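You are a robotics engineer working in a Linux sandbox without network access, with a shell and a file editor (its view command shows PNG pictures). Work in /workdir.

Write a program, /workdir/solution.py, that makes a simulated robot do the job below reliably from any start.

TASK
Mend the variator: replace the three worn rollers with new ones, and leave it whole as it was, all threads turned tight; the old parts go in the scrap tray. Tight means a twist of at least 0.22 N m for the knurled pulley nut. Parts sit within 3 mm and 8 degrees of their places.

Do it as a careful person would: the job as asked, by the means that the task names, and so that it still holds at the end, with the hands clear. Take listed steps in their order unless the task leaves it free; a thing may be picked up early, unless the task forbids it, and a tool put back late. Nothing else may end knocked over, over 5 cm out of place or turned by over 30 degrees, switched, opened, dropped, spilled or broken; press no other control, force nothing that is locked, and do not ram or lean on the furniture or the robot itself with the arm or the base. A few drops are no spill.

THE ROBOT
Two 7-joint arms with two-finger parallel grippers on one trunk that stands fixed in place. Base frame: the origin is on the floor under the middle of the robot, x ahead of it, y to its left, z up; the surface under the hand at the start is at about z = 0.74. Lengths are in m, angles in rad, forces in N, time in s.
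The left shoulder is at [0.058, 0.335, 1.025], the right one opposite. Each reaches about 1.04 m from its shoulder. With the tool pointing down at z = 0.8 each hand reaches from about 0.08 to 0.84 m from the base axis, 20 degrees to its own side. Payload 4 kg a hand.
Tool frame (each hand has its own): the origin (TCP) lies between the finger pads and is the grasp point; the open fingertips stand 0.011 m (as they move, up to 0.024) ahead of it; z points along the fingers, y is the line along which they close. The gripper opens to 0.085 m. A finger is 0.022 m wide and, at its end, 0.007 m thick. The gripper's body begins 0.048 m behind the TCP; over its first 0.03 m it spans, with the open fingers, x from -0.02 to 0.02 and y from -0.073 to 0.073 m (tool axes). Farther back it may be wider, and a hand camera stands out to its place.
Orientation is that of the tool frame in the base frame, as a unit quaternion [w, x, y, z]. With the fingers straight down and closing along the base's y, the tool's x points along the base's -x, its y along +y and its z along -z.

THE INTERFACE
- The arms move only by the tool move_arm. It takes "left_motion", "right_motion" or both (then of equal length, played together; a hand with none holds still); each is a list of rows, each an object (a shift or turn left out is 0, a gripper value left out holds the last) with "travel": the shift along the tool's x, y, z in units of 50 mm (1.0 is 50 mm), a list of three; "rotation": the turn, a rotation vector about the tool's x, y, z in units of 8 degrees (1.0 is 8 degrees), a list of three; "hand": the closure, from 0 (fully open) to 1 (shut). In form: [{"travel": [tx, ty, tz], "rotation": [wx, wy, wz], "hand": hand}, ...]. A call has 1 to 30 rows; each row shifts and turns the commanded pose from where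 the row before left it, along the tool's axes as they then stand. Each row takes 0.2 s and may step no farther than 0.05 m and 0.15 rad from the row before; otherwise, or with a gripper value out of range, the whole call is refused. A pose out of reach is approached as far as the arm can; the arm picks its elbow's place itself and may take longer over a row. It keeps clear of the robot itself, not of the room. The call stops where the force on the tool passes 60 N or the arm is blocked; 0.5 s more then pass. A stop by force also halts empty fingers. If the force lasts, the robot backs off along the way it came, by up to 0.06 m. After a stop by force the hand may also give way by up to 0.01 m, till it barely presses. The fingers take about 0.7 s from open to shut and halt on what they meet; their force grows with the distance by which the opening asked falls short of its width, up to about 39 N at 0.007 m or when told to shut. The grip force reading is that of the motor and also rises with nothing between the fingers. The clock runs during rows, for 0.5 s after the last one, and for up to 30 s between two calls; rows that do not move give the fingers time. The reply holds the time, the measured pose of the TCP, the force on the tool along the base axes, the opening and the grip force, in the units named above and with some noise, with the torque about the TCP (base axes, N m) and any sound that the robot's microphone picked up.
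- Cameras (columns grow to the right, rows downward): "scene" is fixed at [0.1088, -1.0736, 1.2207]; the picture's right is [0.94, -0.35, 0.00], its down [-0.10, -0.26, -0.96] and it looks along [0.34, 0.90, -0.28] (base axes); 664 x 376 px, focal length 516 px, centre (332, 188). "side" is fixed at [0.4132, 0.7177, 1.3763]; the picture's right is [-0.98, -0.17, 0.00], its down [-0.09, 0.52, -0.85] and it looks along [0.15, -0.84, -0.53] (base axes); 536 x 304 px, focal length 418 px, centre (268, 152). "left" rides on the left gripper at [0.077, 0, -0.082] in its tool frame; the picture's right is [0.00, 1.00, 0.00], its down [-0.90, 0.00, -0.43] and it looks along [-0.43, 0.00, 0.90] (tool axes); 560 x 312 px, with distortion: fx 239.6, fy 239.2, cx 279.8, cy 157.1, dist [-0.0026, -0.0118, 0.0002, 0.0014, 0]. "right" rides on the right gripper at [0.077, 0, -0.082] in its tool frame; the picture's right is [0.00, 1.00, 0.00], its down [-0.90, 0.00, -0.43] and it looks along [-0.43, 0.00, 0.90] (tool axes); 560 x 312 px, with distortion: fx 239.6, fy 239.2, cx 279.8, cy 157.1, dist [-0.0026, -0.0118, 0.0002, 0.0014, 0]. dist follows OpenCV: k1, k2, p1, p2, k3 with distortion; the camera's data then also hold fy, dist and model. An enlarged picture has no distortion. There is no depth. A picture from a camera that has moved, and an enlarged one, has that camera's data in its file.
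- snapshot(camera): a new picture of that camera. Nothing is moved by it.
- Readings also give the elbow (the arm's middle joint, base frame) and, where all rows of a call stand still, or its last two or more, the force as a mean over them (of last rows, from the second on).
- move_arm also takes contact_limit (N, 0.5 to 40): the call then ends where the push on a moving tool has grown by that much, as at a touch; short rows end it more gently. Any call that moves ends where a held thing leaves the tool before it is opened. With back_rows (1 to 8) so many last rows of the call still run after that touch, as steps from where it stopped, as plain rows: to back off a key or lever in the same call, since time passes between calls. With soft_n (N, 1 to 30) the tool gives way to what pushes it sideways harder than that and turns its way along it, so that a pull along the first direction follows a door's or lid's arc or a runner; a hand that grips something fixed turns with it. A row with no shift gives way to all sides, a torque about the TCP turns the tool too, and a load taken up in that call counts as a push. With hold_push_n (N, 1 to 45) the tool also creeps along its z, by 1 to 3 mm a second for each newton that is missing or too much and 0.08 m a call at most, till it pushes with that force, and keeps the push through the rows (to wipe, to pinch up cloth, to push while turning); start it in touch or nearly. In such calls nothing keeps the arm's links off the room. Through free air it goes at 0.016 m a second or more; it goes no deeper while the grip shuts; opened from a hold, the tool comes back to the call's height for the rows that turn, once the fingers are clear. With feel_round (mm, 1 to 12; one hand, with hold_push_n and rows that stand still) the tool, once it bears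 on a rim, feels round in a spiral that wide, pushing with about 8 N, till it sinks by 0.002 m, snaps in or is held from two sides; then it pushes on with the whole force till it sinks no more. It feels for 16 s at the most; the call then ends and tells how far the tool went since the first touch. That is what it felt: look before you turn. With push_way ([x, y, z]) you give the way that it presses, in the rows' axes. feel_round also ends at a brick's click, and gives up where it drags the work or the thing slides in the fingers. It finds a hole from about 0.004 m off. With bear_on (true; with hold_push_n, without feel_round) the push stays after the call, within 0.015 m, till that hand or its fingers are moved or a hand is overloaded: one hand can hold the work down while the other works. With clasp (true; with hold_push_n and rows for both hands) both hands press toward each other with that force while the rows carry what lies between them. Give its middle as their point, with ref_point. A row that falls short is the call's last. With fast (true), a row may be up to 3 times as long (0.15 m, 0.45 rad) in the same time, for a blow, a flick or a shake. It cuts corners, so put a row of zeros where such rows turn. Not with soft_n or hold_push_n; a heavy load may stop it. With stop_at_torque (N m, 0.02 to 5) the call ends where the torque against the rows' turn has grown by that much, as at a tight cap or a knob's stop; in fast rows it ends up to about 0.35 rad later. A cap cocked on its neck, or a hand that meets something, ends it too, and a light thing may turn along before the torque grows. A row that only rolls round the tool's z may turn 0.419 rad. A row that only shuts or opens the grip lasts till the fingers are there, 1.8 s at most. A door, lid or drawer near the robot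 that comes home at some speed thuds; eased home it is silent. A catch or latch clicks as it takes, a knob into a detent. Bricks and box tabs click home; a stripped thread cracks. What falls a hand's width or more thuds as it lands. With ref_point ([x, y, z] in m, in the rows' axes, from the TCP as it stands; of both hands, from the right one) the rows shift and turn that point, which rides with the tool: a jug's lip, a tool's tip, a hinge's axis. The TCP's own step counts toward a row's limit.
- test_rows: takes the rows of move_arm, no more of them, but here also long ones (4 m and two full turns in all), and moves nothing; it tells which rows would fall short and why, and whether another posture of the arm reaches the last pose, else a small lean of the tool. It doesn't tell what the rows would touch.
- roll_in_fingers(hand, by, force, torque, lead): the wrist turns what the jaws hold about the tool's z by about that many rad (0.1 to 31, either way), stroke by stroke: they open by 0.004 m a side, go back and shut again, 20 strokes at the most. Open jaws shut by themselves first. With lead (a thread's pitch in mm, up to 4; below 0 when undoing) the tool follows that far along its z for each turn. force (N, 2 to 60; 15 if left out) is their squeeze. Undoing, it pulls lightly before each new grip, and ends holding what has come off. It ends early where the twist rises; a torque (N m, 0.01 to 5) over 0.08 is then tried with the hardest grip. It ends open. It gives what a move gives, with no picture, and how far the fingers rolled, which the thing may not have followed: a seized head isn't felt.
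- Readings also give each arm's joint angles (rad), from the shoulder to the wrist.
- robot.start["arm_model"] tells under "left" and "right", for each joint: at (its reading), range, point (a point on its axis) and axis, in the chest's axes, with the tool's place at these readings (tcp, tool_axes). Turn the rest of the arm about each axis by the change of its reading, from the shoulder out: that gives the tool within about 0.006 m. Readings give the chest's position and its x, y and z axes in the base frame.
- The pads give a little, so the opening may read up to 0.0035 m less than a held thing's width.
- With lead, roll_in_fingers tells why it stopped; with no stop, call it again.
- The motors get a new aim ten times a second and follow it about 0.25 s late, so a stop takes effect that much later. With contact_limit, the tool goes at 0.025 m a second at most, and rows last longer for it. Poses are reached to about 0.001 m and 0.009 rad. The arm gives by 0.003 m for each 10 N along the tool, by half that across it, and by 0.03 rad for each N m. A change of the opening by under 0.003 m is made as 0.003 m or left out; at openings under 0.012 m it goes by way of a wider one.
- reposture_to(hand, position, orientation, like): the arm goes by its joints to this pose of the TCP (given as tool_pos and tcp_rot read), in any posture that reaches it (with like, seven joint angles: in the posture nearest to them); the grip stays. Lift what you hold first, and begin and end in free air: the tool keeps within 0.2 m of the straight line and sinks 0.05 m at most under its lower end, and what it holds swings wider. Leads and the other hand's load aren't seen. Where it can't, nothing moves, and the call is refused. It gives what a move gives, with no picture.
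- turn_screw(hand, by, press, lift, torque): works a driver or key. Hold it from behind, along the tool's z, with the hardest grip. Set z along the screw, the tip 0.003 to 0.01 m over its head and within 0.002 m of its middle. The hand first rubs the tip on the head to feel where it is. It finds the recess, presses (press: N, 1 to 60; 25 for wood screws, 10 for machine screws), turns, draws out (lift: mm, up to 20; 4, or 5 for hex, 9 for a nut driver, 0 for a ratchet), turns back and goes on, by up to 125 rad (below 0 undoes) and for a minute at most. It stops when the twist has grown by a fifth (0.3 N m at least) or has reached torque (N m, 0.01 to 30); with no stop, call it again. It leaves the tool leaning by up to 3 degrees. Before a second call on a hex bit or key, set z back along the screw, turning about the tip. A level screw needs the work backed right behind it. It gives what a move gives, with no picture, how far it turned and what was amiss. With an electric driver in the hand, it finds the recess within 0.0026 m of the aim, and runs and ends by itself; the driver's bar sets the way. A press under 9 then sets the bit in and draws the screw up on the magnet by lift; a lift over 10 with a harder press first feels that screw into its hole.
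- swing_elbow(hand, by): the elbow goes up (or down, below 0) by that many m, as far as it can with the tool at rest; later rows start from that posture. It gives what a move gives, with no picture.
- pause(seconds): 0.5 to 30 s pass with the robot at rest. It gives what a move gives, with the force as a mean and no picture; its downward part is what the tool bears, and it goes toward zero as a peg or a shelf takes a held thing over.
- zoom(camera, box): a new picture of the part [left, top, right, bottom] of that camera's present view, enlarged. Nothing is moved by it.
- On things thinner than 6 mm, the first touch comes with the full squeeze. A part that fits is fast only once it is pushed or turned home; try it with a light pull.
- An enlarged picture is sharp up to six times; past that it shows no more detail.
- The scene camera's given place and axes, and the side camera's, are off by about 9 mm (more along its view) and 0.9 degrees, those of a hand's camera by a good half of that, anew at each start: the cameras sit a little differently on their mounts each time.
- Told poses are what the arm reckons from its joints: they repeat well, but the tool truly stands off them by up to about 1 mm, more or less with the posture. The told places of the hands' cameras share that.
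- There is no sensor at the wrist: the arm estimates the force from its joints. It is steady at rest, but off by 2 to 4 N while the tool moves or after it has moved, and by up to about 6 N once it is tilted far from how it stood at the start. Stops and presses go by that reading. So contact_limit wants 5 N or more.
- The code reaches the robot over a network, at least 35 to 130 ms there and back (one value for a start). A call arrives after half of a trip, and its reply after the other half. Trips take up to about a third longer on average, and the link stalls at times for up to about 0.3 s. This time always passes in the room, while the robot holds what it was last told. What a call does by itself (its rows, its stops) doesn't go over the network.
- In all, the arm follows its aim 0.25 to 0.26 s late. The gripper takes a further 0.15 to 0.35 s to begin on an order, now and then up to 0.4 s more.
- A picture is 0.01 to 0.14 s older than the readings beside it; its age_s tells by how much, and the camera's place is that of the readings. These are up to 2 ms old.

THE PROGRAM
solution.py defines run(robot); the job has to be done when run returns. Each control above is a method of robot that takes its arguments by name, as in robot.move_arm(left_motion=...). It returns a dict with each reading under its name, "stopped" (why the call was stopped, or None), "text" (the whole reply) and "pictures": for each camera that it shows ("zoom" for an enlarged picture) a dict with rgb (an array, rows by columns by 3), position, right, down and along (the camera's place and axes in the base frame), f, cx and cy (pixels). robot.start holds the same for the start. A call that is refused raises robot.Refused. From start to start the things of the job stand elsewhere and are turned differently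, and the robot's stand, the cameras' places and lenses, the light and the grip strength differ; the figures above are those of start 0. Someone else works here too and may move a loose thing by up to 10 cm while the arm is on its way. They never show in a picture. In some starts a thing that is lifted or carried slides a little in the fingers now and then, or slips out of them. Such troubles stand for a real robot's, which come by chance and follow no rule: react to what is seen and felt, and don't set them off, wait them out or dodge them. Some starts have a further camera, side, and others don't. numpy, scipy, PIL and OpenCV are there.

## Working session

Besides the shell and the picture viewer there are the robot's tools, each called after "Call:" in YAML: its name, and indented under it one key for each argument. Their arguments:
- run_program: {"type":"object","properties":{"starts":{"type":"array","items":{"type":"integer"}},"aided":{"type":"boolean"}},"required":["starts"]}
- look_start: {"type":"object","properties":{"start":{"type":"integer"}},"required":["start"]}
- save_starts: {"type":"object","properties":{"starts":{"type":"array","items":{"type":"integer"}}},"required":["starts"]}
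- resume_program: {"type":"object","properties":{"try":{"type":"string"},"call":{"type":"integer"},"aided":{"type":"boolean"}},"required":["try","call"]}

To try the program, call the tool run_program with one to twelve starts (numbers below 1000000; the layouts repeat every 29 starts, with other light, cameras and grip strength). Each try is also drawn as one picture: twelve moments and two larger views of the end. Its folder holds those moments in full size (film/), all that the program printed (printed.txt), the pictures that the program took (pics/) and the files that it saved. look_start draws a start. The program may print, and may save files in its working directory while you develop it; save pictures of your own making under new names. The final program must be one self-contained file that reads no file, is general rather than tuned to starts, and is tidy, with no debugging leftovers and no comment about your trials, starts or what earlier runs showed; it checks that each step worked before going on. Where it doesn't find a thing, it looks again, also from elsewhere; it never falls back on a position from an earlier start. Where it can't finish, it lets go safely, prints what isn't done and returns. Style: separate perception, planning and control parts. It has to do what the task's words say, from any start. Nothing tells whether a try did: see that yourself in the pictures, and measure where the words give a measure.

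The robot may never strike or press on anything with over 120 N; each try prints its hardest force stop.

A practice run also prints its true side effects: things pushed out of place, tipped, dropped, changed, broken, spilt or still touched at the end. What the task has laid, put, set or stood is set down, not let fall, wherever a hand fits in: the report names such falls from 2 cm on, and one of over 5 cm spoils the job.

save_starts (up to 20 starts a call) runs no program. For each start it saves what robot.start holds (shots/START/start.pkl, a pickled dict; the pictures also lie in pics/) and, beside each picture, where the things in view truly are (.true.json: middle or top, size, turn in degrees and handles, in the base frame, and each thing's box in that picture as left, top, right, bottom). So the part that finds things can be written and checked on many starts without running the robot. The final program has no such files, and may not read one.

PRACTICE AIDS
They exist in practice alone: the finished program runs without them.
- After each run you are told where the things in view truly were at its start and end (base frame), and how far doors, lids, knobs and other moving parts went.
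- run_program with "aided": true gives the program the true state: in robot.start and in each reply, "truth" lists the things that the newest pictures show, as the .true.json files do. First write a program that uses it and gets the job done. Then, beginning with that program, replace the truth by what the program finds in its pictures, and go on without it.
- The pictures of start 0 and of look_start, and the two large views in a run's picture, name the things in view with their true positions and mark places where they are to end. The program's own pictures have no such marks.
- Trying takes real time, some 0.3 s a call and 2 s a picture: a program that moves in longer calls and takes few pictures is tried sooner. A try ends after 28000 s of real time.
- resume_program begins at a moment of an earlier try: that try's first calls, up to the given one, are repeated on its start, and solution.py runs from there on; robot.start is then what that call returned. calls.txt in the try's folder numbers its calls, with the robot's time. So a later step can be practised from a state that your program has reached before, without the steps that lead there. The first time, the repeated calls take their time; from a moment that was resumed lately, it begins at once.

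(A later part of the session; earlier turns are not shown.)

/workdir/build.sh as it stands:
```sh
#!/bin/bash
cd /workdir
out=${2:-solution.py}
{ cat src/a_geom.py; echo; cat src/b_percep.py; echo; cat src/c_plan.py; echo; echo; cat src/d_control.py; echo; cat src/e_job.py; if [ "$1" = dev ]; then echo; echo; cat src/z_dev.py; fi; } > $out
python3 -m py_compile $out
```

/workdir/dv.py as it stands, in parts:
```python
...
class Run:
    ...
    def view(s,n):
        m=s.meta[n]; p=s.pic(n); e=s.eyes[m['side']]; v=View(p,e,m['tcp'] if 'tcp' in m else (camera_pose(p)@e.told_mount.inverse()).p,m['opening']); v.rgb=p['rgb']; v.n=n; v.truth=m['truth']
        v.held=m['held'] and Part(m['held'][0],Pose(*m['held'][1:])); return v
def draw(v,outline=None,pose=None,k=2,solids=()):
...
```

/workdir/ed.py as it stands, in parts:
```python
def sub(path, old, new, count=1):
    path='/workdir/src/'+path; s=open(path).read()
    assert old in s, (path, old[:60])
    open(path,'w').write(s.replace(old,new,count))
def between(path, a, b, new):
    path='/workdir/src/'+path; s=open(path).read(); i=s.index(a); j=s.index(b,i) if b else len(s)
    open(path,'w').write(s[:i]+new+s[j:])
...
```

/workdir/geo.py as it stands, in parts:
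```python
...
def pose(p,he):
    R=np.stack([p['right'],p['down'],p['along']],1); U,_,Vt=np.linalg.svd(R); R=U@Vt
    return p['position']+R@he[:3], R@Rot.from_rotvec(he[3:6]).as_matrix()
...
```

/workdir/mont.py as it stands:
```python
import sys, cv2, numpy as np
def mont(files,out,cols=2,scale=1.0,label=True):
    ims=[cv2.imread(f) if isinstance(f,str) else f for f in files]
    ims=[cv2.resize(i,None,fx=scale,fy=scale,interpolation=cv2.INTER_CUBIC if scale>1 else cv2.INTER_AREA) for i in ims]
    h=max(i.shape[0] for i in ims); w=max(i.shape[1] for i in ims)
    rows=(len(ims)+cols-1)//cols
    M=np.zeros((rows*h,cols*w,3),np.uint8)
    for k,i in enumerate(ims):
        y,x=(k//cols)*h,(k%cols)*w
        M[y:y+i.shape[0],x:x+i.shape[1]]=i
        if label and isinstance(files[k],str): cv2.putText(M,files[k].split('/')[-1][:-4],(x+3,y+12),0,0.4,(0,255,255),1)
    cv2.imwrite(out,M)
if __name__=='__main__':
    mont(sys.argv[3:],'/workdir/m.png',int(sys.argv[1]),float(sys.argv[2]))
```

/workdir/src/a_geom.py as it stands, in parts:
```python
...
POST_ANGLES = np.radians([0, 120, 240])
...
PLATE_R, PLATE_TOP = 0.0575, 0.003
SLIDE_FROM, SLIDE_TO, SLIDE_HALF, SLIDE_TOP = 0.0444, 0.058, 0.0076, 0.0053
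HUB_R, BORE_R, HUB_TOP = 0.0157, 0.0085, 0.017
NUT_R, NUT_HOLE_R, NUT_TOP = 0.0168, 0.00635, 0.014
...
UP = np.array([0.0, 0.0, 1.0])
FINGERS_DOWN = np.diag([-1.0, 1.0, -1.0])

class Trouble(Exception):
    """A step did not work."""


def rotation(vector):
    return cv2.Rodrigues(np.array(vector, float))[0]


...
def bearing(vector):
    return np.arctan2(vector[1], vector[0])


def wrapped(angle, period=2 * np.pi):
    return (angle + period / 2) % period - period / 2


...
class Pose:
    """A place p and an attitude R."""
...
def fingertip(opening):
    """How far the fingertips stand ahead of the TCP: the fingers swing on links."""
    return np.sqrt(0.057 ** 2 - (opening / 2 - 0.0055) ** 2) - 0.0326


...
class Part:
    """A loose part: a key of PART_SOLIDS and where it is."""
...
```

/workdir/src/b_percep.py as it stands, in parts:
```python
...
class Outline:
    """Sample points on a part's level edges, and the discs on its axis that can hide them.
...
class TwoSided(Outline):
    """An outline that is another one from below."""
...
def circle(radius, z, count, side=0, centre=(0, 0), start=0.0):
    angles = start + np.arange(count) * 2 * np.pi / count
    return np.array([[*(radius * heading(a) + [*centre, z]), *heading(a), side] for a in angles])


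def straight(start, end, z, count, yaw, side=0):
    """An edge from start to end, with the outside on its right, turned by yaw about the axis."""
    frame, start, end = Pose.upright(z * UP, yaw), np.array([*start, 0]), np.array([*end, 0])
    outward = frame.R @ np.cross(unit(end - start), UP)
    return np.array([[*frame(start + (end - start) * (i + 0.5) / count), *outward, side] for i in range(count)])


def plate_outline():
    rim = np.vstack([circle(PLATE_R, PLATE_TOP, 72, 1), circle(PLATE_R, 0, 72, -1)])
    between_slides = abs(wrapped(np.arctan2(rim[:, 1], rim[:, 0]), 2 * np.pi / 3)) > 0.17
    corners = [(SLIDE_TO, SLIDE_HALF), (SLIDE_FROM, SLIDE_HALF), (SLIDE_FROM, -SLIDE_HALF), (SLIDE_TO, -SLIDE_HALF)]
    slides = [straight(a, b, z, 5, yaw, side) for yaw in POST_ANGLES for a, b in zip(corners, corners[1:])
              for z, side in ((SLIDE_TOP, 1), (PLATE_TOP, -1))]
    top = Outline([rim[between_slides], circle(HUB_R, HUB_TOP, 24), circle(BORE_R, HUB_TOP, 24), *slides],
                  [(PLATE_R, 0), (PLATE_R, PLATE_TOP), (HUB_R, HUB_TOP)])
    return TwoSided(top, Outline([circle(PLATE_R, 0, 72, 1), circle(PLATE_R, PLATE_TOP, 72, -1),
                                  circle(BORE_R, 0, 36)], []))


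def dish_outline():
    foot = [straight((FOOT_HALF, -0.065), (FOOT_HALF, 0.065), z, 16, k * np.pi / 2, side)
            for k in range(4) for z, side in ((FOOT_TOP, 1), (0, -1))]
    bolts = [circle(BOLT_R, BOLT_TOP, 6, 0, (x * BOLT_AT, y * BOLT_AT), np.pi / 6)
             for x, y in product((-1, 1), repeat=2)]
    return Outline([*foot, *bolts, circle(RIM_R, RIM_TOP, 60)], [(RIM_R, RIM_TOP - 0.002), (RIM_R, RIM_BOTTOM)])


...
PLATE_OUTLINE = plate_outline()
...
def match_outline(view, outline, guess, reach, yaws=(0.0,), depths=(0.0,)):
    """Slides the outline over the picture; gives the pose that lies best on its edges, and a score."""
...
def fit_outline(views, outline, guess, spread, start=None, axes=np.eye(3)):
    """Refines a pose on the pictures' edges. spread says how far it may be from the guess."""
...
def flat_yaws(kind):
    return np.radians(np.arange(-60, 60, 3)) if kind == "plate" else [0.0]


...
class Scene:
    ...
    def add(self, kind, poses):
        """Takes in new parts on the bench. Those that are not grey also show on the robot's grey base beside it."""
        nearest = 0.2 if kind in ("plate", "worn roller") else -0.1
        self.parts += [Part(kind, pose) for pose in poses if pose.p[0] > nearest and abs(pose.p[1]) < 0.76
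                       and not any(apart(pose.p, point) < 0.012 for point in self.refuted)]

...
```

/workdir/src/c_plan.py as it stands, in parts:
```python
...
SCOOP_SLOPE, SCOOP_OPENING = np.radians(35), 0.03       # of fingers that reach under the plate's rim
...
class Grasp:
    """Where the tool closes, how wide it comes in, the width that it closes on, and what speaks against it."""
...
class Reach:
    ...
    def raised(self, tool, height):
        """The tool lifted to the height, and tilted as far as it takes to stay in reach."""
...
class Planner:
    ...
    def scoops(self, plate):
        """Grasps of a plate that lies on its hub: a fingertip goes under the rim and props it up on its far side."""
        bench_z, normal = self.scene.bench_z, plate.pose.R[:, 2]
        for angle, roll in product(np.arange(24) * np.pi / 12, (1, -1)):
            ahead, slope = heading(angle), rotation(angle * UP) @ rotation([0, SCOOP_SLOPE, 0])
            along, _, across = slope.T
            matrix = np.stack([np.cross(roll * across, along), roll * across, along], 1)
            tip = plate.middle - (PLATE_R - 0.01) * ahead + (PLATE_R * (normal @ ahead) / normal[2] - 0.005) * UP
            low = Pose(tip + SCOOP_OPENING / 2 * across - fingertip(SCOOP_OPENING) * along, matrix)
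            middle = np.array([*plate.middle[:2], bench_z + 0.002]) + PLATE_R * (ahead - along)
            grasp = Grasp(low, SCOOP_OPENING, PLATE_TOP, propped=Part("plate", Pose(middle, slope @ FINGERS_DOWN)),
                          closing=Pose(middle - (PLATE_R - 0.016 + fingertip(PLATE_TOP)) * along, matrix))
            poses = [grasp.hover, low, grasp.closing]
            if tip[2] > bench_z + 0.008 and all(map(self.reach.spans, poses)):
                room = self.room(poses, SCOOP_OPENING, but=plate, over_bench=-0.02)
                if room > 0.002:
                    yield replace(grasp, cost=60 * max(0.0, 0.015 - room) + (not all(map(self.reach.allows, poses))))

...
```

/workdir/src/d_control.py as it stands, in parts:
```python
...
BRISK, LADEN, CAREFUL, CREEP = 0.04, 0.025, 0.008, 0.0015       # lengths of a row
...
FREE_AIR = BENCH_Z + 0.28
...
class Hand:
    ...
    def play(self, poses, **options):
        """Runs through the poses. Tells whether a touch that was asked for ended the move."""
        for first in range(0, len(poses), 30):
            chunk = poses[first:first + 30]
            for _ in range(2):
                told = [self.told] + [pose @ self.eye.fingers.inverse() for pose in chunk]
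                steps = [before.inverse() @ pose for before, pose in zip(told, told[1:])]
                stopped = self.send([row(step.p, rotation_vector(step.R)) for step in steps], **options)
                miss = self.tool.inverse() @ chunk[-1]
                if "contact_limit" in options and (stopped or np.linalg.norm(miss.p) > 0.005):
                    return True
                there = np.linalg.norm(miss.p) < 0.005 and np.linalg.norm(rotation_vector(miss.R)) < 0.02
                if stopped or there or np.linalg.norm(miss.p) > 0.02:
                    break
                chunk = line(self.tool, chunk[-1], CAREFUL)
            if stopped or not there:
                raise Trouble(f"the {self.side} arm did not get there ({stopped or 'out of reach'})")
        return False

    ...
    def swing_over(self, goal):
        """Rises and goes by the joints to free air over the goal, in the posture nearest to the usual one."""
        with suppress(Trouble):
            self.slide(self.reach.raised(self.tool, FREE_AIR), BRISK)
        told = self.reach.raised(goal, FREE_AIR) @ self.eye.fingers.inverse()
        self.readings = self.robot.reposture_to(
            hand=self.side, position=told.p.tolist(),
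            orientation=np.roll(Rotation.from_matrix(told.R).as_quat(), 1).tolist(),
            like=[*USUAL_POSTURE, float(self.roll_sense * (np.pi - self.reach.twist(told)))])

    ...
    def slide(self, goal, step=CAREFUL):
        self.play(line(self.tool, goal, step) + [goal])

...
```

```bash
cd /workdir && sed -n 470,860p src/b_percep.py
```

```text
def slot_contents(views, variator):
    """What each channel of the open variator holds: a kind of roller, or None."""
    contents = []
    for angle in SLOT_ANGLES:
        back = [[SLOT_AT + ROLLER_R * np.sin(a), y, SLOT_Z + ROLLER_R * np.cos(a)]
                for a in np.linspace(-0.7, 0.7, 7) for y in np.linspace(-0.005, 0.005, 5)]
        points = (variator @ Pose.upright([0, 0, 0], angle))(back)
        seen = sum(view.read(~view.hidden, points).sum() for view in views)
        share = {kind: sum(view.read(view.colour(kind), points).sum() for view in views) / max(seen, 1)
                 for kind in ("sound roller", "new roller", "worn roller")}
        kind = max(share, key=share.get)
        contents.append(kind if share[kind] > 0.5 else None)
    return contents


# ---- Any part: on the bench and in the fingers -----------------------------------------


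def disc(radius):
    """Points spread over a level disc."""
    return np.array([share * radius * heading(a) for share in (0.3, 0.65, 1) for a in np.arange(24) * np.pi / 12])


def flat_yaws(kind):
    return np.radians(np.arange(-60, 60, 3)) if kind == "plate" else [0.0]


def leans(most, step, spacing):
    """Turns that lean z to all sides, in rings that far apart and with that spacing round each ring."""
    return [rotation(lean * heading(angle)) for lean in np.arange(0, most + 0.01, step)
            for angle in np.linspace(0, 2 * np.pi, 1 + round(2 * np.pi * np.sin(lean) / spacing), endpoint=False)]


def match_plate(views, point, reach, heights):
    """The pose of the plate, however it lies, within reach of the point and at about these heights; or None."""
    view, poses = views[0], []
    rough = [match_outline(view, PLATE_RINGS, Pose(point, lean), reach, depths=-heights)
             for lean in leans(0.95, 0.19, 0.37) if lean[:, 2] @ unit(view.camera.p - point) > 0.5]
    for pose, _ in sorted(rough, key=lambda match: -match[1])[:10]:
        pose = fit_outline([view], PLATE_RINGS, pose, [0.01, 0.01, 0.01, 0.15, 0.15, 0])
        for start, loose in ((match_outline(view, PLATE_OUTLINE, pose, 0.003, flat_yaws("plate"))[0], 0.05),
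                             (pose @ Pose(PLATE_TOP * UP, FINGERS_DOWN), 0.15)):
            for seen_in in ([view], views):
                start = fit_outline(seen_in, PLATE_OUTLINE, start, [0.005, 0.005, 0.005, loose, loose, 0.05])
            poses.append(start)
    grey, yellow = view.colour("plate"), view.colour("sound roller")

    def merit(pose):
        """The plain underside is easier to match than the top, so it has to match better."""
        face, facing = pose(disc(0.8 * PLATE_R)), pose.R[:, 2] @ unit(view.camera.p - pose.p)
        if abs(facing) < 0.4 or view.read(yellow, face).mean() > 0.03 \
                or view.read(grey, face).mean() < max(0.5, 0.8 * view.read(~view.hidden, face).mean()):
            return 0.0
        return agreement(views, PLATE_OUTLINE, pose) - 0.17 * (facing < 0)

    pose = max(poses, key=merit, default=None)
    return pose if pose and merit(pose) > 0.55 else None


def spot_plate(view, mask, level):
    """The pose of the plate if it shows within the mask, lying at that level or leaning on something; else None."""
    for blob in blobs(ndimage.binary_opening(view.colour("plate") & mask, iterations=3), 40):
        point = view.on_level(blob.mean(0), level)
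        if point is not None and view.steep(point) and 0.002 < len(blob) * view.pixel_size(point) ** 2 < 0.025:
            pose = match_plate([view], point, 0.05, np.arange(0, 0.08, 0.025))
            if pose is not None:
                return pose
    return None


def crossing(views, points):
    """Where the cameras' sight lines through their points come nearest together, and by how much they miss."""
    across = [np.eye(3) - np.outer(*[unit(point - view.camera.p)] * 2) for view, point in zip(views, points)]
    middle = np.linalg.solve(sum(across) + 1e-3 * np.eye(3),
                             sum(a @ point for a, point in zip(across, points)) + 1e-3 * np.mean(points, 0))
    return middle, max(np.linalg.norm(a @ (point - middle)) for a, point in zip(across, points))


def match_drum(views, kind, point, reach, bench_z):
    """The pose of a roller or the nut, any way up, with its middle within reach of the point; or None."""
    outline, poses = DRUM_OUTLINES[kind], []
    (radius, _, half), centre = outline.solid.half, outline.solid.pose
    for span in (reach, 0.005):
        rough = []
        for lean in leans(np.pi / 2, 0.39, 0.39):
            matches = [match_outline(view, outline, Pose(point, lean) @ centre.inverse(), span) for view in views]
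            middle, miss = crossing(views, [pose(centre.p) for pose, _ in matches])
            rough.append((sum(score for _, score in matches) - 100 * miss, Pose(middle, lean) @ centre.inverse()))
        poses += [fit_outline(views, outline, pose, [0.004, 0.004, 0.004, 0.2, 0.2, 0.2])
                  for _, pose in sorted(rough, key=lambda match: -match[0])[:6]]
        pose = max(poses, key=lambda pose: agreement(views, outline, pose))
        point = pose(centre.p)
    standing = pose.tilt < 0.8
    if agreement(views, outline, pose) < 0.6 or drum_colour(views, Part(kind, pose)) < 0.45:
        return None
    level = (Pose([*point[:2], bench_z + half]) if standing
             else lying([*point[:2], bench_z + radius], bearing(pose.R[:, 2])))
    if abs(level.p[2] - point[2]) < 0.0035 and abs(level.tilt - pose.tilt) < 0.15:
        return fit_outline(views, outline, level @ centre.inverse(), [0.003, 0.003, 0, 0, 0, 0.1 * (not standing)])
    return pose @ centre @ Pose(R=FINGERS_DOWN if pose.R[2, 2] < 0 else None) @ centre.inverse()


def drum_colour(views, part):
    """The share of a roller's or the nut's place that has its colour."""
    places = [view.cover(part.solids, -0.001) & ~view.hidden for view in views]
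    return sum(view.stuff(part.kind)[place].sum() for view, place in zip(views, places)) / (1 + np.sum(places))


def spot_drum(views, kind, points, bench_z):
    """The pose of a roller or the nut whose middle is near one of the points, or None."""
    shares = []
    for view in views:
        blur = 0.45 * SIZE[kind] / view.pixel_size(points.mean(0))
        shares.append(view.read(cv2.GaussianBlur(view.stuff(kind).astype(np.float32), (0, 0), blur), points))
    share = np.prod(shares, axis=0) ** (1 / len(views))
    for _ in range(4):
        point = points[np.argmax(share)]
        pose = match_drum(views, kind, point, 0.011, bench_z) if share.max() > 0.25 else None
        if pose is not None:
            return pose
        share[apart(points, point) < 0.012] = 0
    return None


def locate_flat(part, views):
    """The pose of the nut or the plate if it lies level near its last place, else None."""
    outline, poses = FLAT_OUTLINES[part.kind], []
    for view in views:
        pose, _ = match_outline(view, outline, Pose.upright(part.pose.p, part.pose.yaw), 0.02, flat_yaws(part.kind))
        pose = Pose.upright(view.on_level(view.project(pose.p), part.pose.p[2]), pose.yaw)
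        poses.append(fit_outline(views, outline, pose, [0.003, 0.003, 0.002, 0, 0, 0.05 * (part.kind == "plate")]))
    pose = max(poses, key=lambda p: agreement(views, outline, p))
    return pose if agreement(views, outline, pose) > (0.8 if part.kind == "plate" else 0.7) else None


def locate(part, views, bench_z):
    """The pose of a loose part near its last place, or None."""
    pose = locate_flat(part, views) if part.kind in FLAT_KINDS else None
    if part.kind == "plate":
        views = sorted(views, key=lambda view: -abs(unit(part.pose.local(view.camera.p))[2]))
        return pose or match_plate(views, part.pose.p, 0.025, np.linspace(-0.024, 0.024, 5))
    return pose or match_drum(views, part.kind, part.middle, 0.018, bench_z)


def locate_again(part, view):
    """The pose of a part that should not have moved, or None if it has."""
    flat = part.kind == "plate" or part.kind == "nut" and part.pose.tilt < 0.01
    outline = (FLAT_OUTLINES if flat else DRUM_OUTLINES)[part.kind]
    start, _ = match_outline(view, outline, part.pose, 0.0025)
    turn = 0.03 * (part.kind == "plate" or part.pose.tilt > 0.5)
    pose = fit_outline([view], outline, part.pose, [0.002, 0.002, 0, 0, 0, turn], start, view.tool.R)
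    return pose if agreement([view], outline, pose) > 0.5 else None


def looks_free(view, ground, point, radius):
    """Whether the disc round the point is bench, or tray, as far as it is in sight. Deep shadow tells nothing."""
    other = ~view.hidden & ~view.colour(ground) & (np.hypot(view.red, view.blue) > 0.075 + 0.1 * (view.light < -0.5))
    return view.read(other, point + disc(radius)).sum() < 10


def turn_between(part, pose):
    return rotation_vector(pose.R @ part.pose.R.T)[2]


def locate_held(held, view):
    """The pose of a held part in the tool frame, or None. It can slide and swing only between the pads."""
    guess = view.tool @ held.pose
    if held.kind in FLAT_KINDS:
        outline, axes, poses = FLAT_OUTLINES[held.kind], view.tool.R, []
        yaws = np.linspace(-0.33, 0.33, 31) if held.kind == "plate" else [0.0]
        for swing in (0, -0.12, 0.12):
            start, _ = match_outline(view, outline, guess.nudged(np.array([0, 0, 0, 0, swing, 0]), axes), 0.008, yaws,
                                     np.linspace(-0.006, 0.006, 5))
            start = start.shifted(-axes[:, 1] * view.tool.local(start.p)[1])
            spread = [0.004, 0.0005, 0.004, 0.003, 0.03, 0.02 * (held.kind == "plate")]
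            poses.append(fit_outline([view], outline, start, spread, axes=axes))
        pose = max(poses, key=lambda p: agreement([view], outline, p) - 0.3 * p.tilt)
        return view.tool.inverse() @ pose if agreement([view], outline, pose) > 0.5 else None
    pixels = silhouette(view, Part(held.kind, guess))
    if pixels is None:
        return None
    pose, _ = fit_silhouette([(view, pixels)], ROLLER_SOLID.corners(), guess, [0.002, 0, 0.002, 0, 0, 0], view.tool.R,
                             np.array([[0.0, 1.0], [0.0, -1.0]]))
    return view.tool.inverse() @ pose


# ---- The scene: what the pictures so far have shown ------------------------------------

class Scene:
    """Where things are on the bench. Every wide view brings it up to date."""

    CELL = 0.004

    def __init__(self):
        self.bench_z = BENCH_Z
        self.variator = None
        self.fitted = list(FLAT_KINDS)
        self.channels = None
        self.tray = None
        self.leaflet = None
        self.parts = []
        self.shunned = []               # places where setting something down went wrong
        self.refuted = []               # places where a near look did not find what a wide one had
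        x, y = np.meshgrid(np.arange(-0.06, 1.1, self.CELL), np.arange(-0.76, 0.76, self.CELL), indexing="ij")
        self.cells = np.stack([x, y, np.full_like(x, BENCH_Z)], -1)
        self.bare = np.zeros(x.shape, bool)
        self.seen = np.zeros(x.shape, bool)
        self.cradles = np.zeros(x.shape, bool)
        self.to_cradles = self.distance_map(self.cradles)

    def seat(self, kind):
        """Where the plate or the nut belongs."""
        return self.variator.shifted((BOSS_TOP if kind == "plate" else NUT_SEAT) * UP)

    def slot(self, index):
        """Where a roller belongs."""
        angle = self.variator.yaw + SLOT_ANGLES[index]
        return lying(self.variator.p + SLOT_AT * heading(angle) + SLOT_Z * UP, angle + np.pi / 2)

    def outline(self):
        return [OPEN_OUTLINE, COVERED_OUTLINE, WHOLE_OUTLINE][len(self.fitted)]

    def loose(self, kind):
        return [part for part in self.parts if part.kind == kind]

    def in_tray(self, point):
        return self.tray is not None and bool((abs(self.tray.local(point)[:2]) < TRAY_HALF).all())

    def perched(self, part):
        """Whether the part lies on the variator or leans on it."""
        return part.middle[2] > self.bench_z + 0.026 and apart(part.middle, self.variator.p) < RIM_R + SIZE[part.kind]

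    def astray(self, part):
        """Whether a part must not stay as it lies. A plate that is not flat on the bench may cover something."""
        return (self.perched(part) or part.kind == "worn roller" and not self.in_tray(part.pose.p)
                or part.kind == "plate" and part.pose.R[2, 2] < np.cos(0.07))

    def variator_solids(self):
        if self.variator is None:
            return []
        rollers = [ROLLER_SOLID.at(self.slot(i)) for i in range(6)
                   if not self.fitted and (self.channels is None or self.channels[i])]
        return placed(VARIATOR_SOLIDS, self.variator) + rollers + [
            solid for kind in self.fitted for solid in Part(kind, self.seat(kind)).solids]

    def solids(self, but=None):
        return (self.variator_solids() + (placed(TRAY_WALLS, self.tray) if self.tray else [])
                + ([self.leaflet] if self.leaflet else [])
                + [solid for part in self.parts if part is not but for solid in part.solids])

    def screens(self, part):
        """The solids that rise over a part and so can hide it."""
        return [solid for solid in self.solids(part)
                if solid is not self.leaflet and solid.corners()[:, 2].max() > part.middle[2] + 0.006]

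    def distance_map(self, mask):
        """A function that gives the horizontal distance of points from the cells of the mask."""
        distance = ndimage.distance_transform_edt(~mask) * self.CELL if mask.any() else np.ones(mask.shape)

        def at(points):
            index = (np.atleast_2d(points)[:, :2] - self.cells[0, 0, :2]) / self.CELL
            return ndimage.map_coordinates(distance, index.T, order=1, mode="nearest")
        return at

    def unseen(self, point):
        """Whether some of the open bench round the point has not been in view."""
        cells = self.cells[~self.seen & (apart(self.cells, point) < 0.055)]
        for solid in self.variator_solids()[:1] + ([self.leaflet] if self.leaflet else []):
            cells = cells[solid.gap(cells) > 0.012]
        return len(cells) * self.CELL ** 2 > 0.0006

    def note(self, view, missing):
        """Takes in a wide view. Parts that it does not know yet are looked for only if their kind is missing."""
        self.note_leaflet(view)
        self.tray = fit_tray(view, self.bench_z) or self.tray
        tall = self.variator_solids() + ([self.leaflet] if self.leaflet else [])
        open_view = ~view.hidden & ~view.cover(tall, 0.002)
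        self.note_bench(view, open_view)
        pose = spot_plate(view, open_view, self.bench_z) if "plate" in missing else None
        self.add("plate", [pose] if pose else [])
        for kind in ("new roller", "worn roller", "nut"):
            self.note_drums(view, open_view, kind, kind in missing)

    def add(self, kind, poses):
        """Takes in new parts on the bench. Those that are not grey also show on the robot's grey base beside it."""
        nearest = 0.2 if kind in ("plate", "worn roller") else -0.1
        self.parts += [Part(kind, pose) for pose in poses if pose.p[0] > nearest and abs(pose.p[1]) < 0.76
                       and not any(apart(pose.p, point) < 0.012 for point in self.refuted)]

    def note_fallen(self, views, kind):
        """Looks for a lost part on top of the variator, where it may even have fallen into its place."""
        if kind == "plate":
            pose = match_plate(views, self.variator(BOSS_TOP * UP), 0.085, np.linspace(-0.045, 0.03, 6))
        else:
            side = np.arange(-RIM_R, RIM_R, 0.0015)
            points = np.array(list(product(side, side, np.arange(0.06, 0.115 if kind == "nut" else 0.088, 0.002))))
            for view in views:
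                view.hide([ROLLER_SOLID.at(self.slot(i)) for i, held in enumerate(self.channels or []) if held == kind])
            pose = spot_drum(views, kind, self.variator(points[apart(points, [0, 0]) < RIM_R]), self.bench_z)
        if pose is not None and not self.note_in_place(Part(kind, pose)):
            self.parts.append(Part(kind, pose))

    def note_in_place(self, part):
        """Notes it, and says so, if the part sits where it belongs."""
        if part.kind in FLAT_KINDS:
            offset = self.seat(part.kind).local(part.pose.p)
            there = apart(offset, [0, 0]) < 0.003 and offset[2] < 0.002 + THREAD_LENGTH * (part.kind == "nut")
            self.fitted += [part.kind] * bool(there)
            return there
        index = min(range(6), key=lambda i: apart(part.middle, self.slot(i).p))
        offset = self.slot(index).inverse() @ part.pose
        there = np.linalg.norm(offset.p) < 0.004 and offset.tilt < 0.2
        self.channels[index] = part.kind if there else self.channels[index]
        return there

    def note_bench(self, view, open_view):
        seen = view.read(open_view, self.cells) & view.steep(self.cells)
        self.bare[seen] = view.read(ndimage.binary_closing(view.colour("bench"), border_value=1), self.cells[seen])
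        self.cradles[seen] = view.read(view.colour("cradle"), self.cells[seen] + 0.005 * UP)
        self.cradles = ndimage.binary_opening(self.cradles, np.ones((3, 3)))
        self.to_cradles = self.distance_map(self.cradles)
        self.seen |= seen

    def note_leaflet(self, view):
        """Finds the lower edge of the leaflet beyond the variator and takes it for a slanting wall."""
        if self.leaflet is not None:
            return
        paper, bench = view.colour("paper"), view.colour("bench")
        ahead, along = np.meshgrid(np.arange(0.09, 0.4, 0.002), np.arange(-0.35, 0.35, 0.005), indexing="ij")
        strips, best = np.stack([ahead, along, 0 * ahead], -1), 0.15
        for yaw in np.radians(np.arange(-30, 30.1, 1.5)):
            frame = Pose.upright(self.variator.p, yaw)
            length = (view.read(bench, frame(strips))[:-4] & view.read(paper, frame(strips))[4:]).sum(1) * 0.005
            length = ndimage.uniform_filter1d(length, 3)
            if length.max() > best:
                best = length.max()
                edge = Pose(frame([ahead[np.argmax(length) + 2, 0], 0, 0]),
                            frame.R @ rotation([0, np.pi / 2 - LEAFLET_SLOPE, 0]))
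                self.leaflet = Solid.box([0, -0.5, 0], [0.3, 0.5, 0.33]).at(edge)

    def note_drums(self, view, open_view, kind, missing):
        """Moves, adds and drops rollers of a kind, or the nut, as far as the view shows their places."""
        mask = view.colour(kind)
        if kind == "worn roller":
            tray = [TRAY_SOLID.at(self.tray)] if self.tray else []
            others = self.variator_solids()[1:] + [s for part in self.parts if part.kind != kind for s in part.solids]
            mask = mask | view.colour("core") & ~view.cover(tray) | view.colour("scrap") & view.cover(tray, -0.006)
            free = ~view.cover(others, 0.003) & ~ndimage.binary_dilation(view.colour("foot"), iterations=2)
            mask = ndimage.binary_fill_holes(mask & free) & free
        found = [point for blob in blobs(ndimage.binary_fill_holes(ndimage.binary_opening(mask)), 12)
                 for point in self.drums_in(view, blob, kind)]
        for part in self.loose(kind):
            distances = [apart(point, part.middle) for point in found]
            in_view = view.read(open_view, part.points).all() and view.steep(part.middle)
            if distances and min(distances) < 0.016:
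                point = found.pop(int(np.argmin(distances)))
                if min(distances) > 0.006 and in_view:
                    part.pose = part.pose.shifted(point - part.middle)
            elif in_view and view.read(mask, part.middle + disc(0.006)).mean() < 0.5:
                self.parts.remove(part)
                missing = True
        if missing:
            self.add(kind, [Pose(point - PART_SOLIDS[kind][0].pose.p) for point in found if view.steep(point)])

    def drums_in(self, view, blob, kind):
        """The middles of the rollers, or of the nut, that a patch of their colour can be."""
        level = self.bench_z + (NUT_TOP / 2 if kind == "nut" else ROLLER_R)
        point = view.on_level(blob.mean(0), level)
        if point is None or apart(view.on_level(blob.mean(0), self.bench_z + SLOT_Z), self.variator.p) < RIM_R:
            return []
        scale = view.pixel_size(point)
        area = len(blob) * scale ** 3 / np.linalg.norm(point - view.camera.p) * view.f
        printed = self.leaflet is not None and self.leaflet.gap([point])[0] < 0
        along, across = np.linalg.svd(blob - blob.mean(0), full_matrices=False)[2]
        if printed or not 1.2e-4 < area < 1.8e-3 or np.ptp(blob @ along) * scale > 0.08 \
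                or np.std(blob @ across) * scale < 0.0026:
            return []
        if kind == "nut":
            return [point] * int(area > 2.5e-4)
        if kind == "worn roller" and not self.in_tray(point):
            ring = point + 0.026 * np.array([heading(a) for a in np.arange(24) * np.pi / 12])
            if sum(view.read(view.colour(name), ring).mean() for name in ("bench", "tray", "cradle", "foot")) < 0.5:
                return []
        count = round(area / (3.7e-4 if kind == "worn roller" and self.in_tray(point) else 4.9e-4))
        pieces = np.array_split(blob[np.argsort(blob @ along)], max(1, count))
        return [view.on_level(piece.mean(0), level) for piece in pieces]
```

```bash
cd /workdir && python3 -c "
from dv import *
r=Run('027_start27'); r1=Run('027_start1')
ims=[draw(r.view(n)) for n in (247,249)]+[draw(r1.view(n)) for n in (239,241)]
mont(ims,'m.png',2)
"; grep -E "match_plate|scoop_up|grip plate" runs/026_start76/log.txt | cut -c1-250 | head
```

```text
 344.2 #89   match_plate [V87, V89] [0.6106 0.0618 0.8135] 0.0850 [-0.045 -0.03  -0.015  0.     0.015  0.03 ]  (1.0s)
 346.9 #91       match_plate [V91] [0.6106 0.244  0.7395] 0.0500 [0.    0.025 0.05  0.075] -> P(0.6121,0.2408,0.7555|y-178.5 zaxis[ 0.001 -0.012 -1.   ]) agree 0.99 TRUE err_mm [ 1.1  1.8 16. ] yaw 100.0 tilt 180 (0.8s)
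 694.0 #286     match_plate [V284, V286] [0.6121 0.2408 0.7555] 0.0250 [-0.024 -0.012  0.     0.012  0.024] -> P(0.6107,0.2393,0.7570|y177.9 zaxis[ 0.    -0.001 -1.   ]) agree 0.97 TRUE err_mm [-0.3  0.3 17.5] yaw 100.0 tilt 180 (1.2s)
 694.0 #286   scoop_up plate:P(0.6107,0.2393,0.7570|y177.9 zaxis[ 0.    -0.001 -1.   ])
```

View /workdir/m.png

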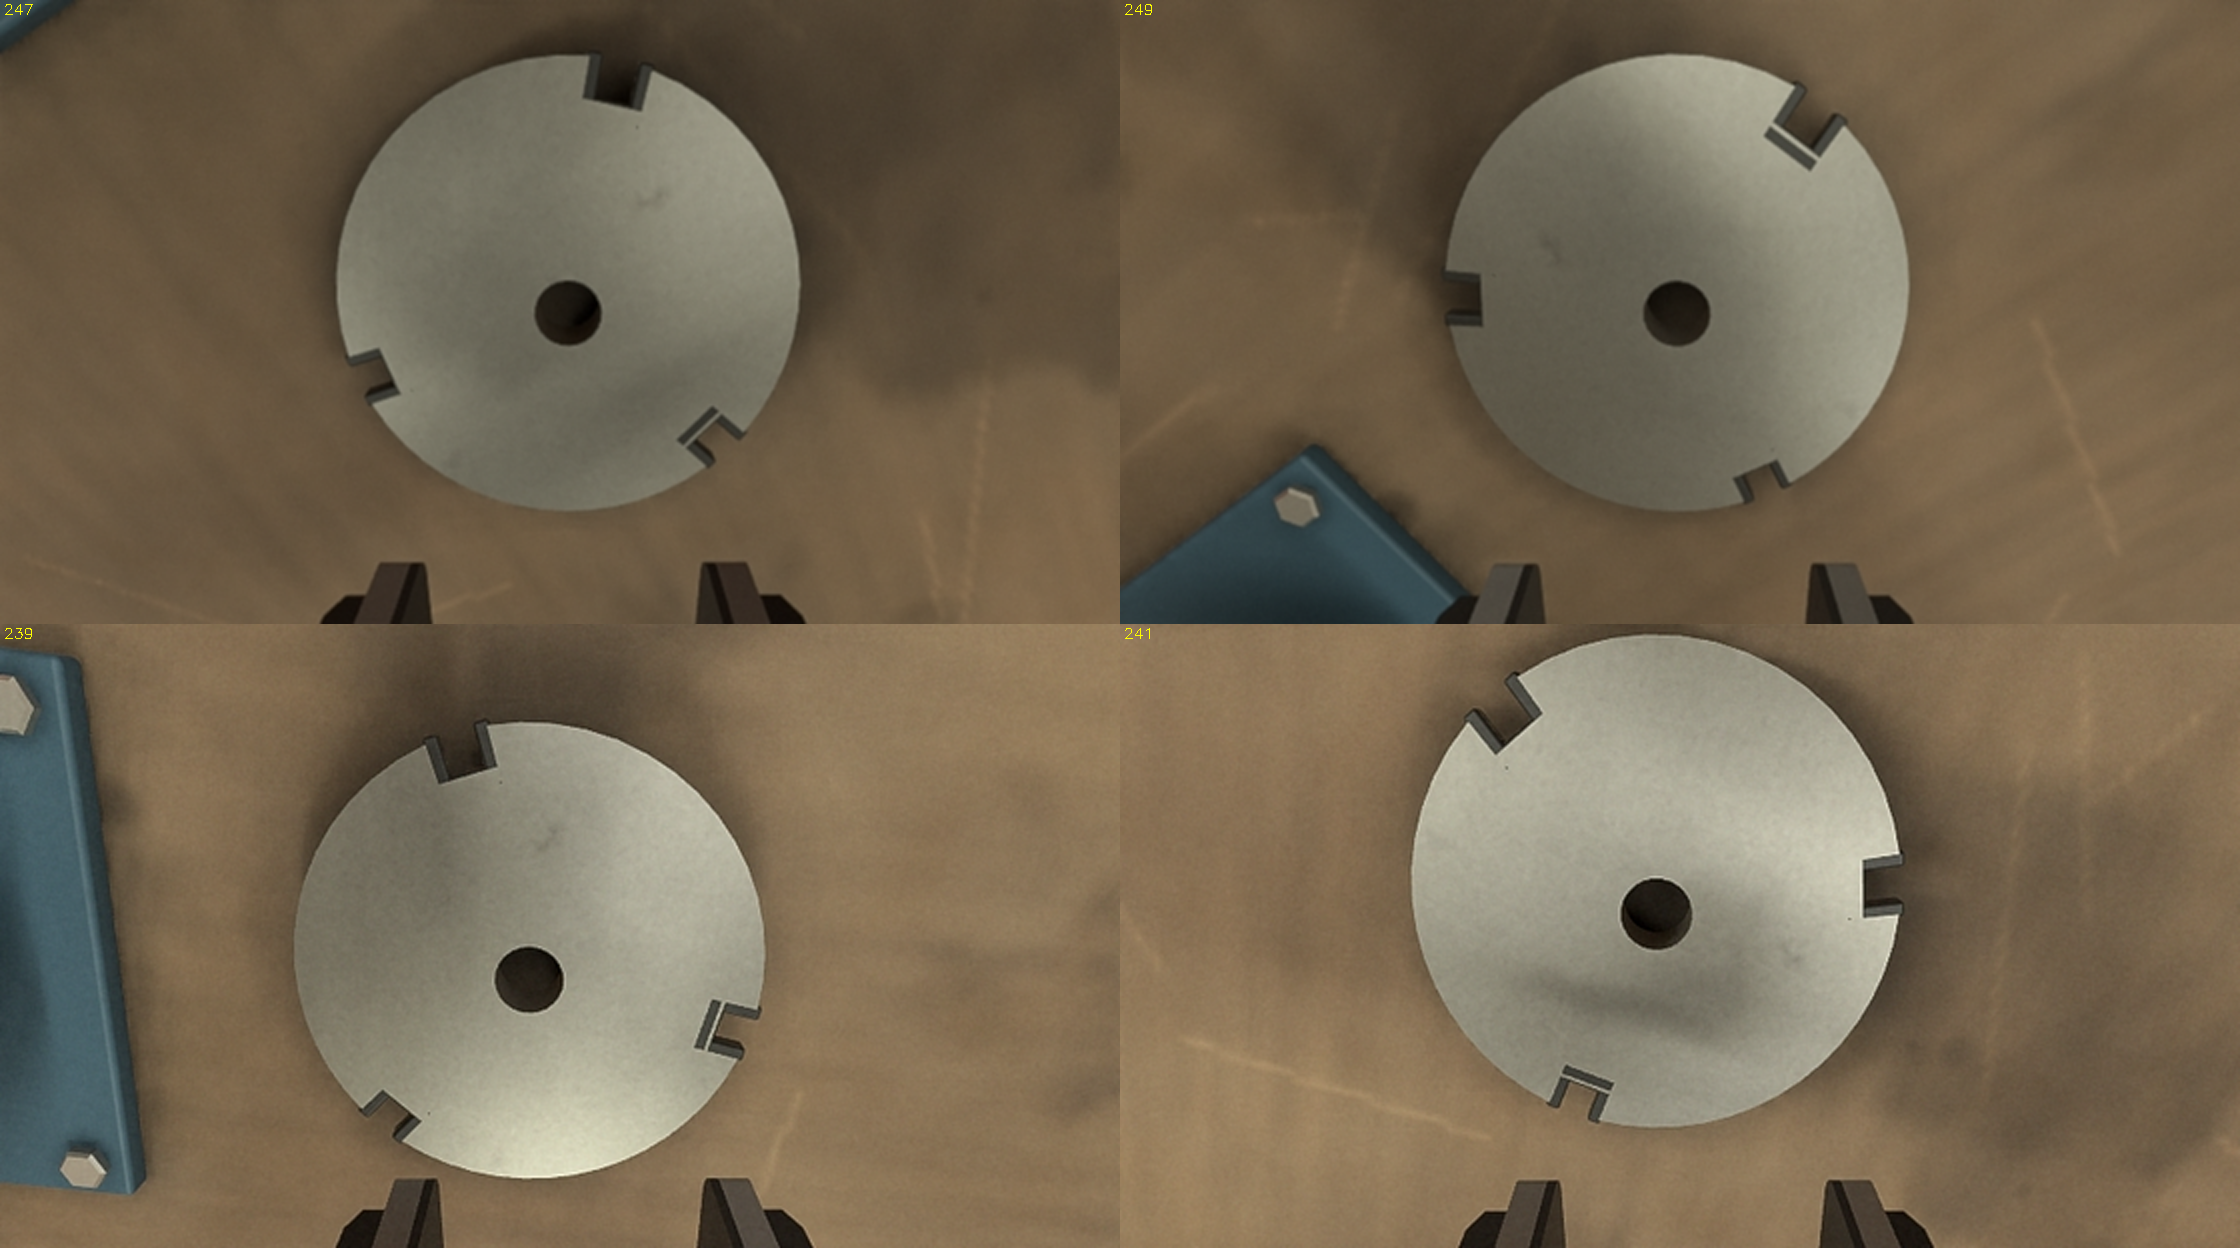

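```bash
cd /workdir && cat ed.py mp.py && cat > e_.py <<'EOF'
from ed import *
sub(A, '''class Trouble(Exception):
    """A step did not work."""
''', '''class Trouble(Exception):
    """A step did not work."""


class FellShort(Trouble):
    """An arm did not get to where it was sent."""
''')
sub(A, "SLIDE_FROM, SLIDE_TO, SLIDE_HALF, SLIDE_TOP = 0.0444, 0.058, 0.0076, 0.0053\n",
       "SLIDE_FROM, NOTCH_FROM, SLIDE_TO, SLIDE_HALF, SLIDE_TOP = 0.0444, 0.047, 0.058, 0.0076, 0.0053\n")
between(B, "def plate_outline():", "def dish_outline():", '''def plate_outline():
    def rim(far_z, near_z):
        edges = np.vstack([circle(PLATE_R, far_z, 72, 1), circle(PLATE_R, near_z, 72, -1)])
        return edges[abs(wrapped(np.arctan2(edges[:, 1], edges[:, 0]), 2 * np.pi / 3)) > 0.17]

    def slides(inner, z, side):
        corners = [(SLIDE_TO, SLIDE_HALF), (inner, SLIDE_HALF), (inner, -SLIDE_HALF), (SLIDE_TO, -SLIDE_HALF)]
        return np.vstack([straight(a, b, z, 5, yaw, side) for yaw in POST_ANGLES for a, b in zip(corners, corners[1:])])

    top = Outline([rim(PLATE_TOP, 0), circle(HUB_R, HUB_TOP, 24), circle(BORE_R, HUB_TOP, 24),
                   slides(SLIDE_FROM, SLIDE_TOP, 1), slides(SLIDE_FROM, PLATE_TOP, -1)],
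                  [(PLATE_R, 0), (PLATE_R, PLATE_TOP), (HUB_R, HUB_TOP)])
    return TwoSided(top, Outline([rim(0, PLATE_TOP), circle(BORE_R, 0, 36), slides(NOTCH_FROM, 0, 0)], []))


''')
sub(B, '''        for start, loose in ((match_outline(view, PLATE_OUTLINE, pose, 0.003, flat_yaws("plate"))[0], 0.05),
                             (pose @ Pose(PLATE_TOP * UP, FINGERS_DOWN), 0.15)):
            for seen_in in ([view], views):
                start = fit_outline(seen_in, PLATE_OUTLINE, start, [0.005, 0.005, 0.005, loose, loose, 0.05])
''', '''        flipped = fit_outline([view], PLATE_OUTLINE, pose @ Pose(PLATE_TOP * UP, FINGERS_DOWN), [0.005] * 3 + [0.15] * 3)
        for start in (pose, flipped):
            start, _ = match_outline(view, PLATE_OUTLINE, start, 0.003, flat_yaws("plate"))
            for seen_in in ([view], views):
                start = fit_outline(seen_in, PLATE_OUTLINE, start, [0.005] * 3 + [0.05] * 3)
''')
sub(C, '''        for angle, roll in product(np.arange(24) * np.pi / 12, (1, -1)):
            ahead, slope''', '''        between_slides = bearing(-plate.pose.R[:, 0]) + np.add.outer(POST_ANGLES, np.radians([30, 45, 60, 75, 90]))
        for angle, roll in product(between_slides.flat, (1, -1)):
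            ahead, slope''')
sub(C, "grasp = Grasp(low, SCOOP_OPENING, PLATE_TOP, propped=Part(\"plate\", Pose(middle, slope @ FINGERS_DOWN)),\n                          closing=Pose(middle - (PLATE_R - 0.016 + fingertip(PLATE_TOP)) * along, matrix))",
 "grasp = Grasp(low, SCOOP_OPENING, PLATE_TOP, leeway=0.002,\n                          propped=Part(\"plate\", Pose(middle, slope @ FINGERS_DOWN)),\n                          closing=Pose(middle - (PLATE_R - 0.016 + fingertip(PLATE_TOP)) * along, matrix))")
sub(D, 'raise Trouble(f"the {self.side} arm did not get there', 'raise FellShort(f"the {self.side} arm did not get there')
sub(D, '''        with suppress(Trouble):
            self.slide(self.reach.raised(self.tool, FREE_AIR), BRISK)''', '''        with suppress(FellShort):
            self.slide(self.reach.raised(self.tool, FREE_AIR), LADEN)''')
EOF
python3 e_.py && ./build.sh dev
```

```text
def sub(path, old, new, count=1):
    path='/workdir/src/'+path; s=open(path).read()
    assert old in s, (path, old[:60])
    open(path,'w').write(s.replace(old,new,count))
def between(path, a, b, new):
    path='/workdir/src/'+path; s=open(path).read(); i=s.index(a); j=s.index(b,i) if b else len(s)
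    open(path,'w').write(s[:i]+new+s[j:])
B,C,D,J,A,Z='b_percep.py','c_plan.py','d_control.py','e_job.py','a_geom.py','z_dev.py'
# re-run all logged match_plate calls offline
from dv import *
import re, glob, time, sys
from multiprocessing import Pool
def one(c):
    d,ns,p,reach,hs=c
    r=Run(d); views=[r.view(n) for n in ns]
    t=time.time(); pose=match_plate(views,p,reach,hs); dt=time.time()-t
    tr=views[-1].truth.get('ramp plate') or views[0].truth.get('ramp plate')
    s=f"{d} {ns} r{reach} "
    if tr: s+=f"true {tr[0]['centre']} t{tr[0]['tilt']} off {apart(tr[0]['centre'],p):.3f} "
    if pose is None: return s+'NONE'+(' MISS' if tr and apart(tr[0]['centre'],p)<reach else '')
    e=np.linalg.norm(pose(0.0085*UP)-tr[0]['centre']) if tr else 9
    return s+f"err {e*1000:.1f} tilt {np.degrees(np.arccos(pose.R[2,2])):.0f} ag {agreement(views,PLATE_OUTLINE,pose):.2f} {dt:.1f}s"+(' GHOST '+str(pose.p) if e>0.02 else '')
cs=[]
for f in sorted(glob.glob('runs/02[2-9]_*/log.txt')):
    for l in open(f):
        m=re.search(r'match_plate \[V(\d+)(?:, V(\d+))?\] \[([^]]*)\] ([\d.]+) \[([^]]*)\]',l)
        if m: cs.append((f.split('/')[1],[int(x) for x in (m[1],m[2]) if x],np.array(m[3].split(),float),float(m[4]),np.array(m[5].split(),float)))
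with Pool(2) as P: out=P.map(one,cs)
print(len(out),'cases',sum('NONE' in o for o in out),'none')
for o in out:
    if 'MISS' in o or 'GHOST' in o or len(sys.argv)>1: print(o)
```

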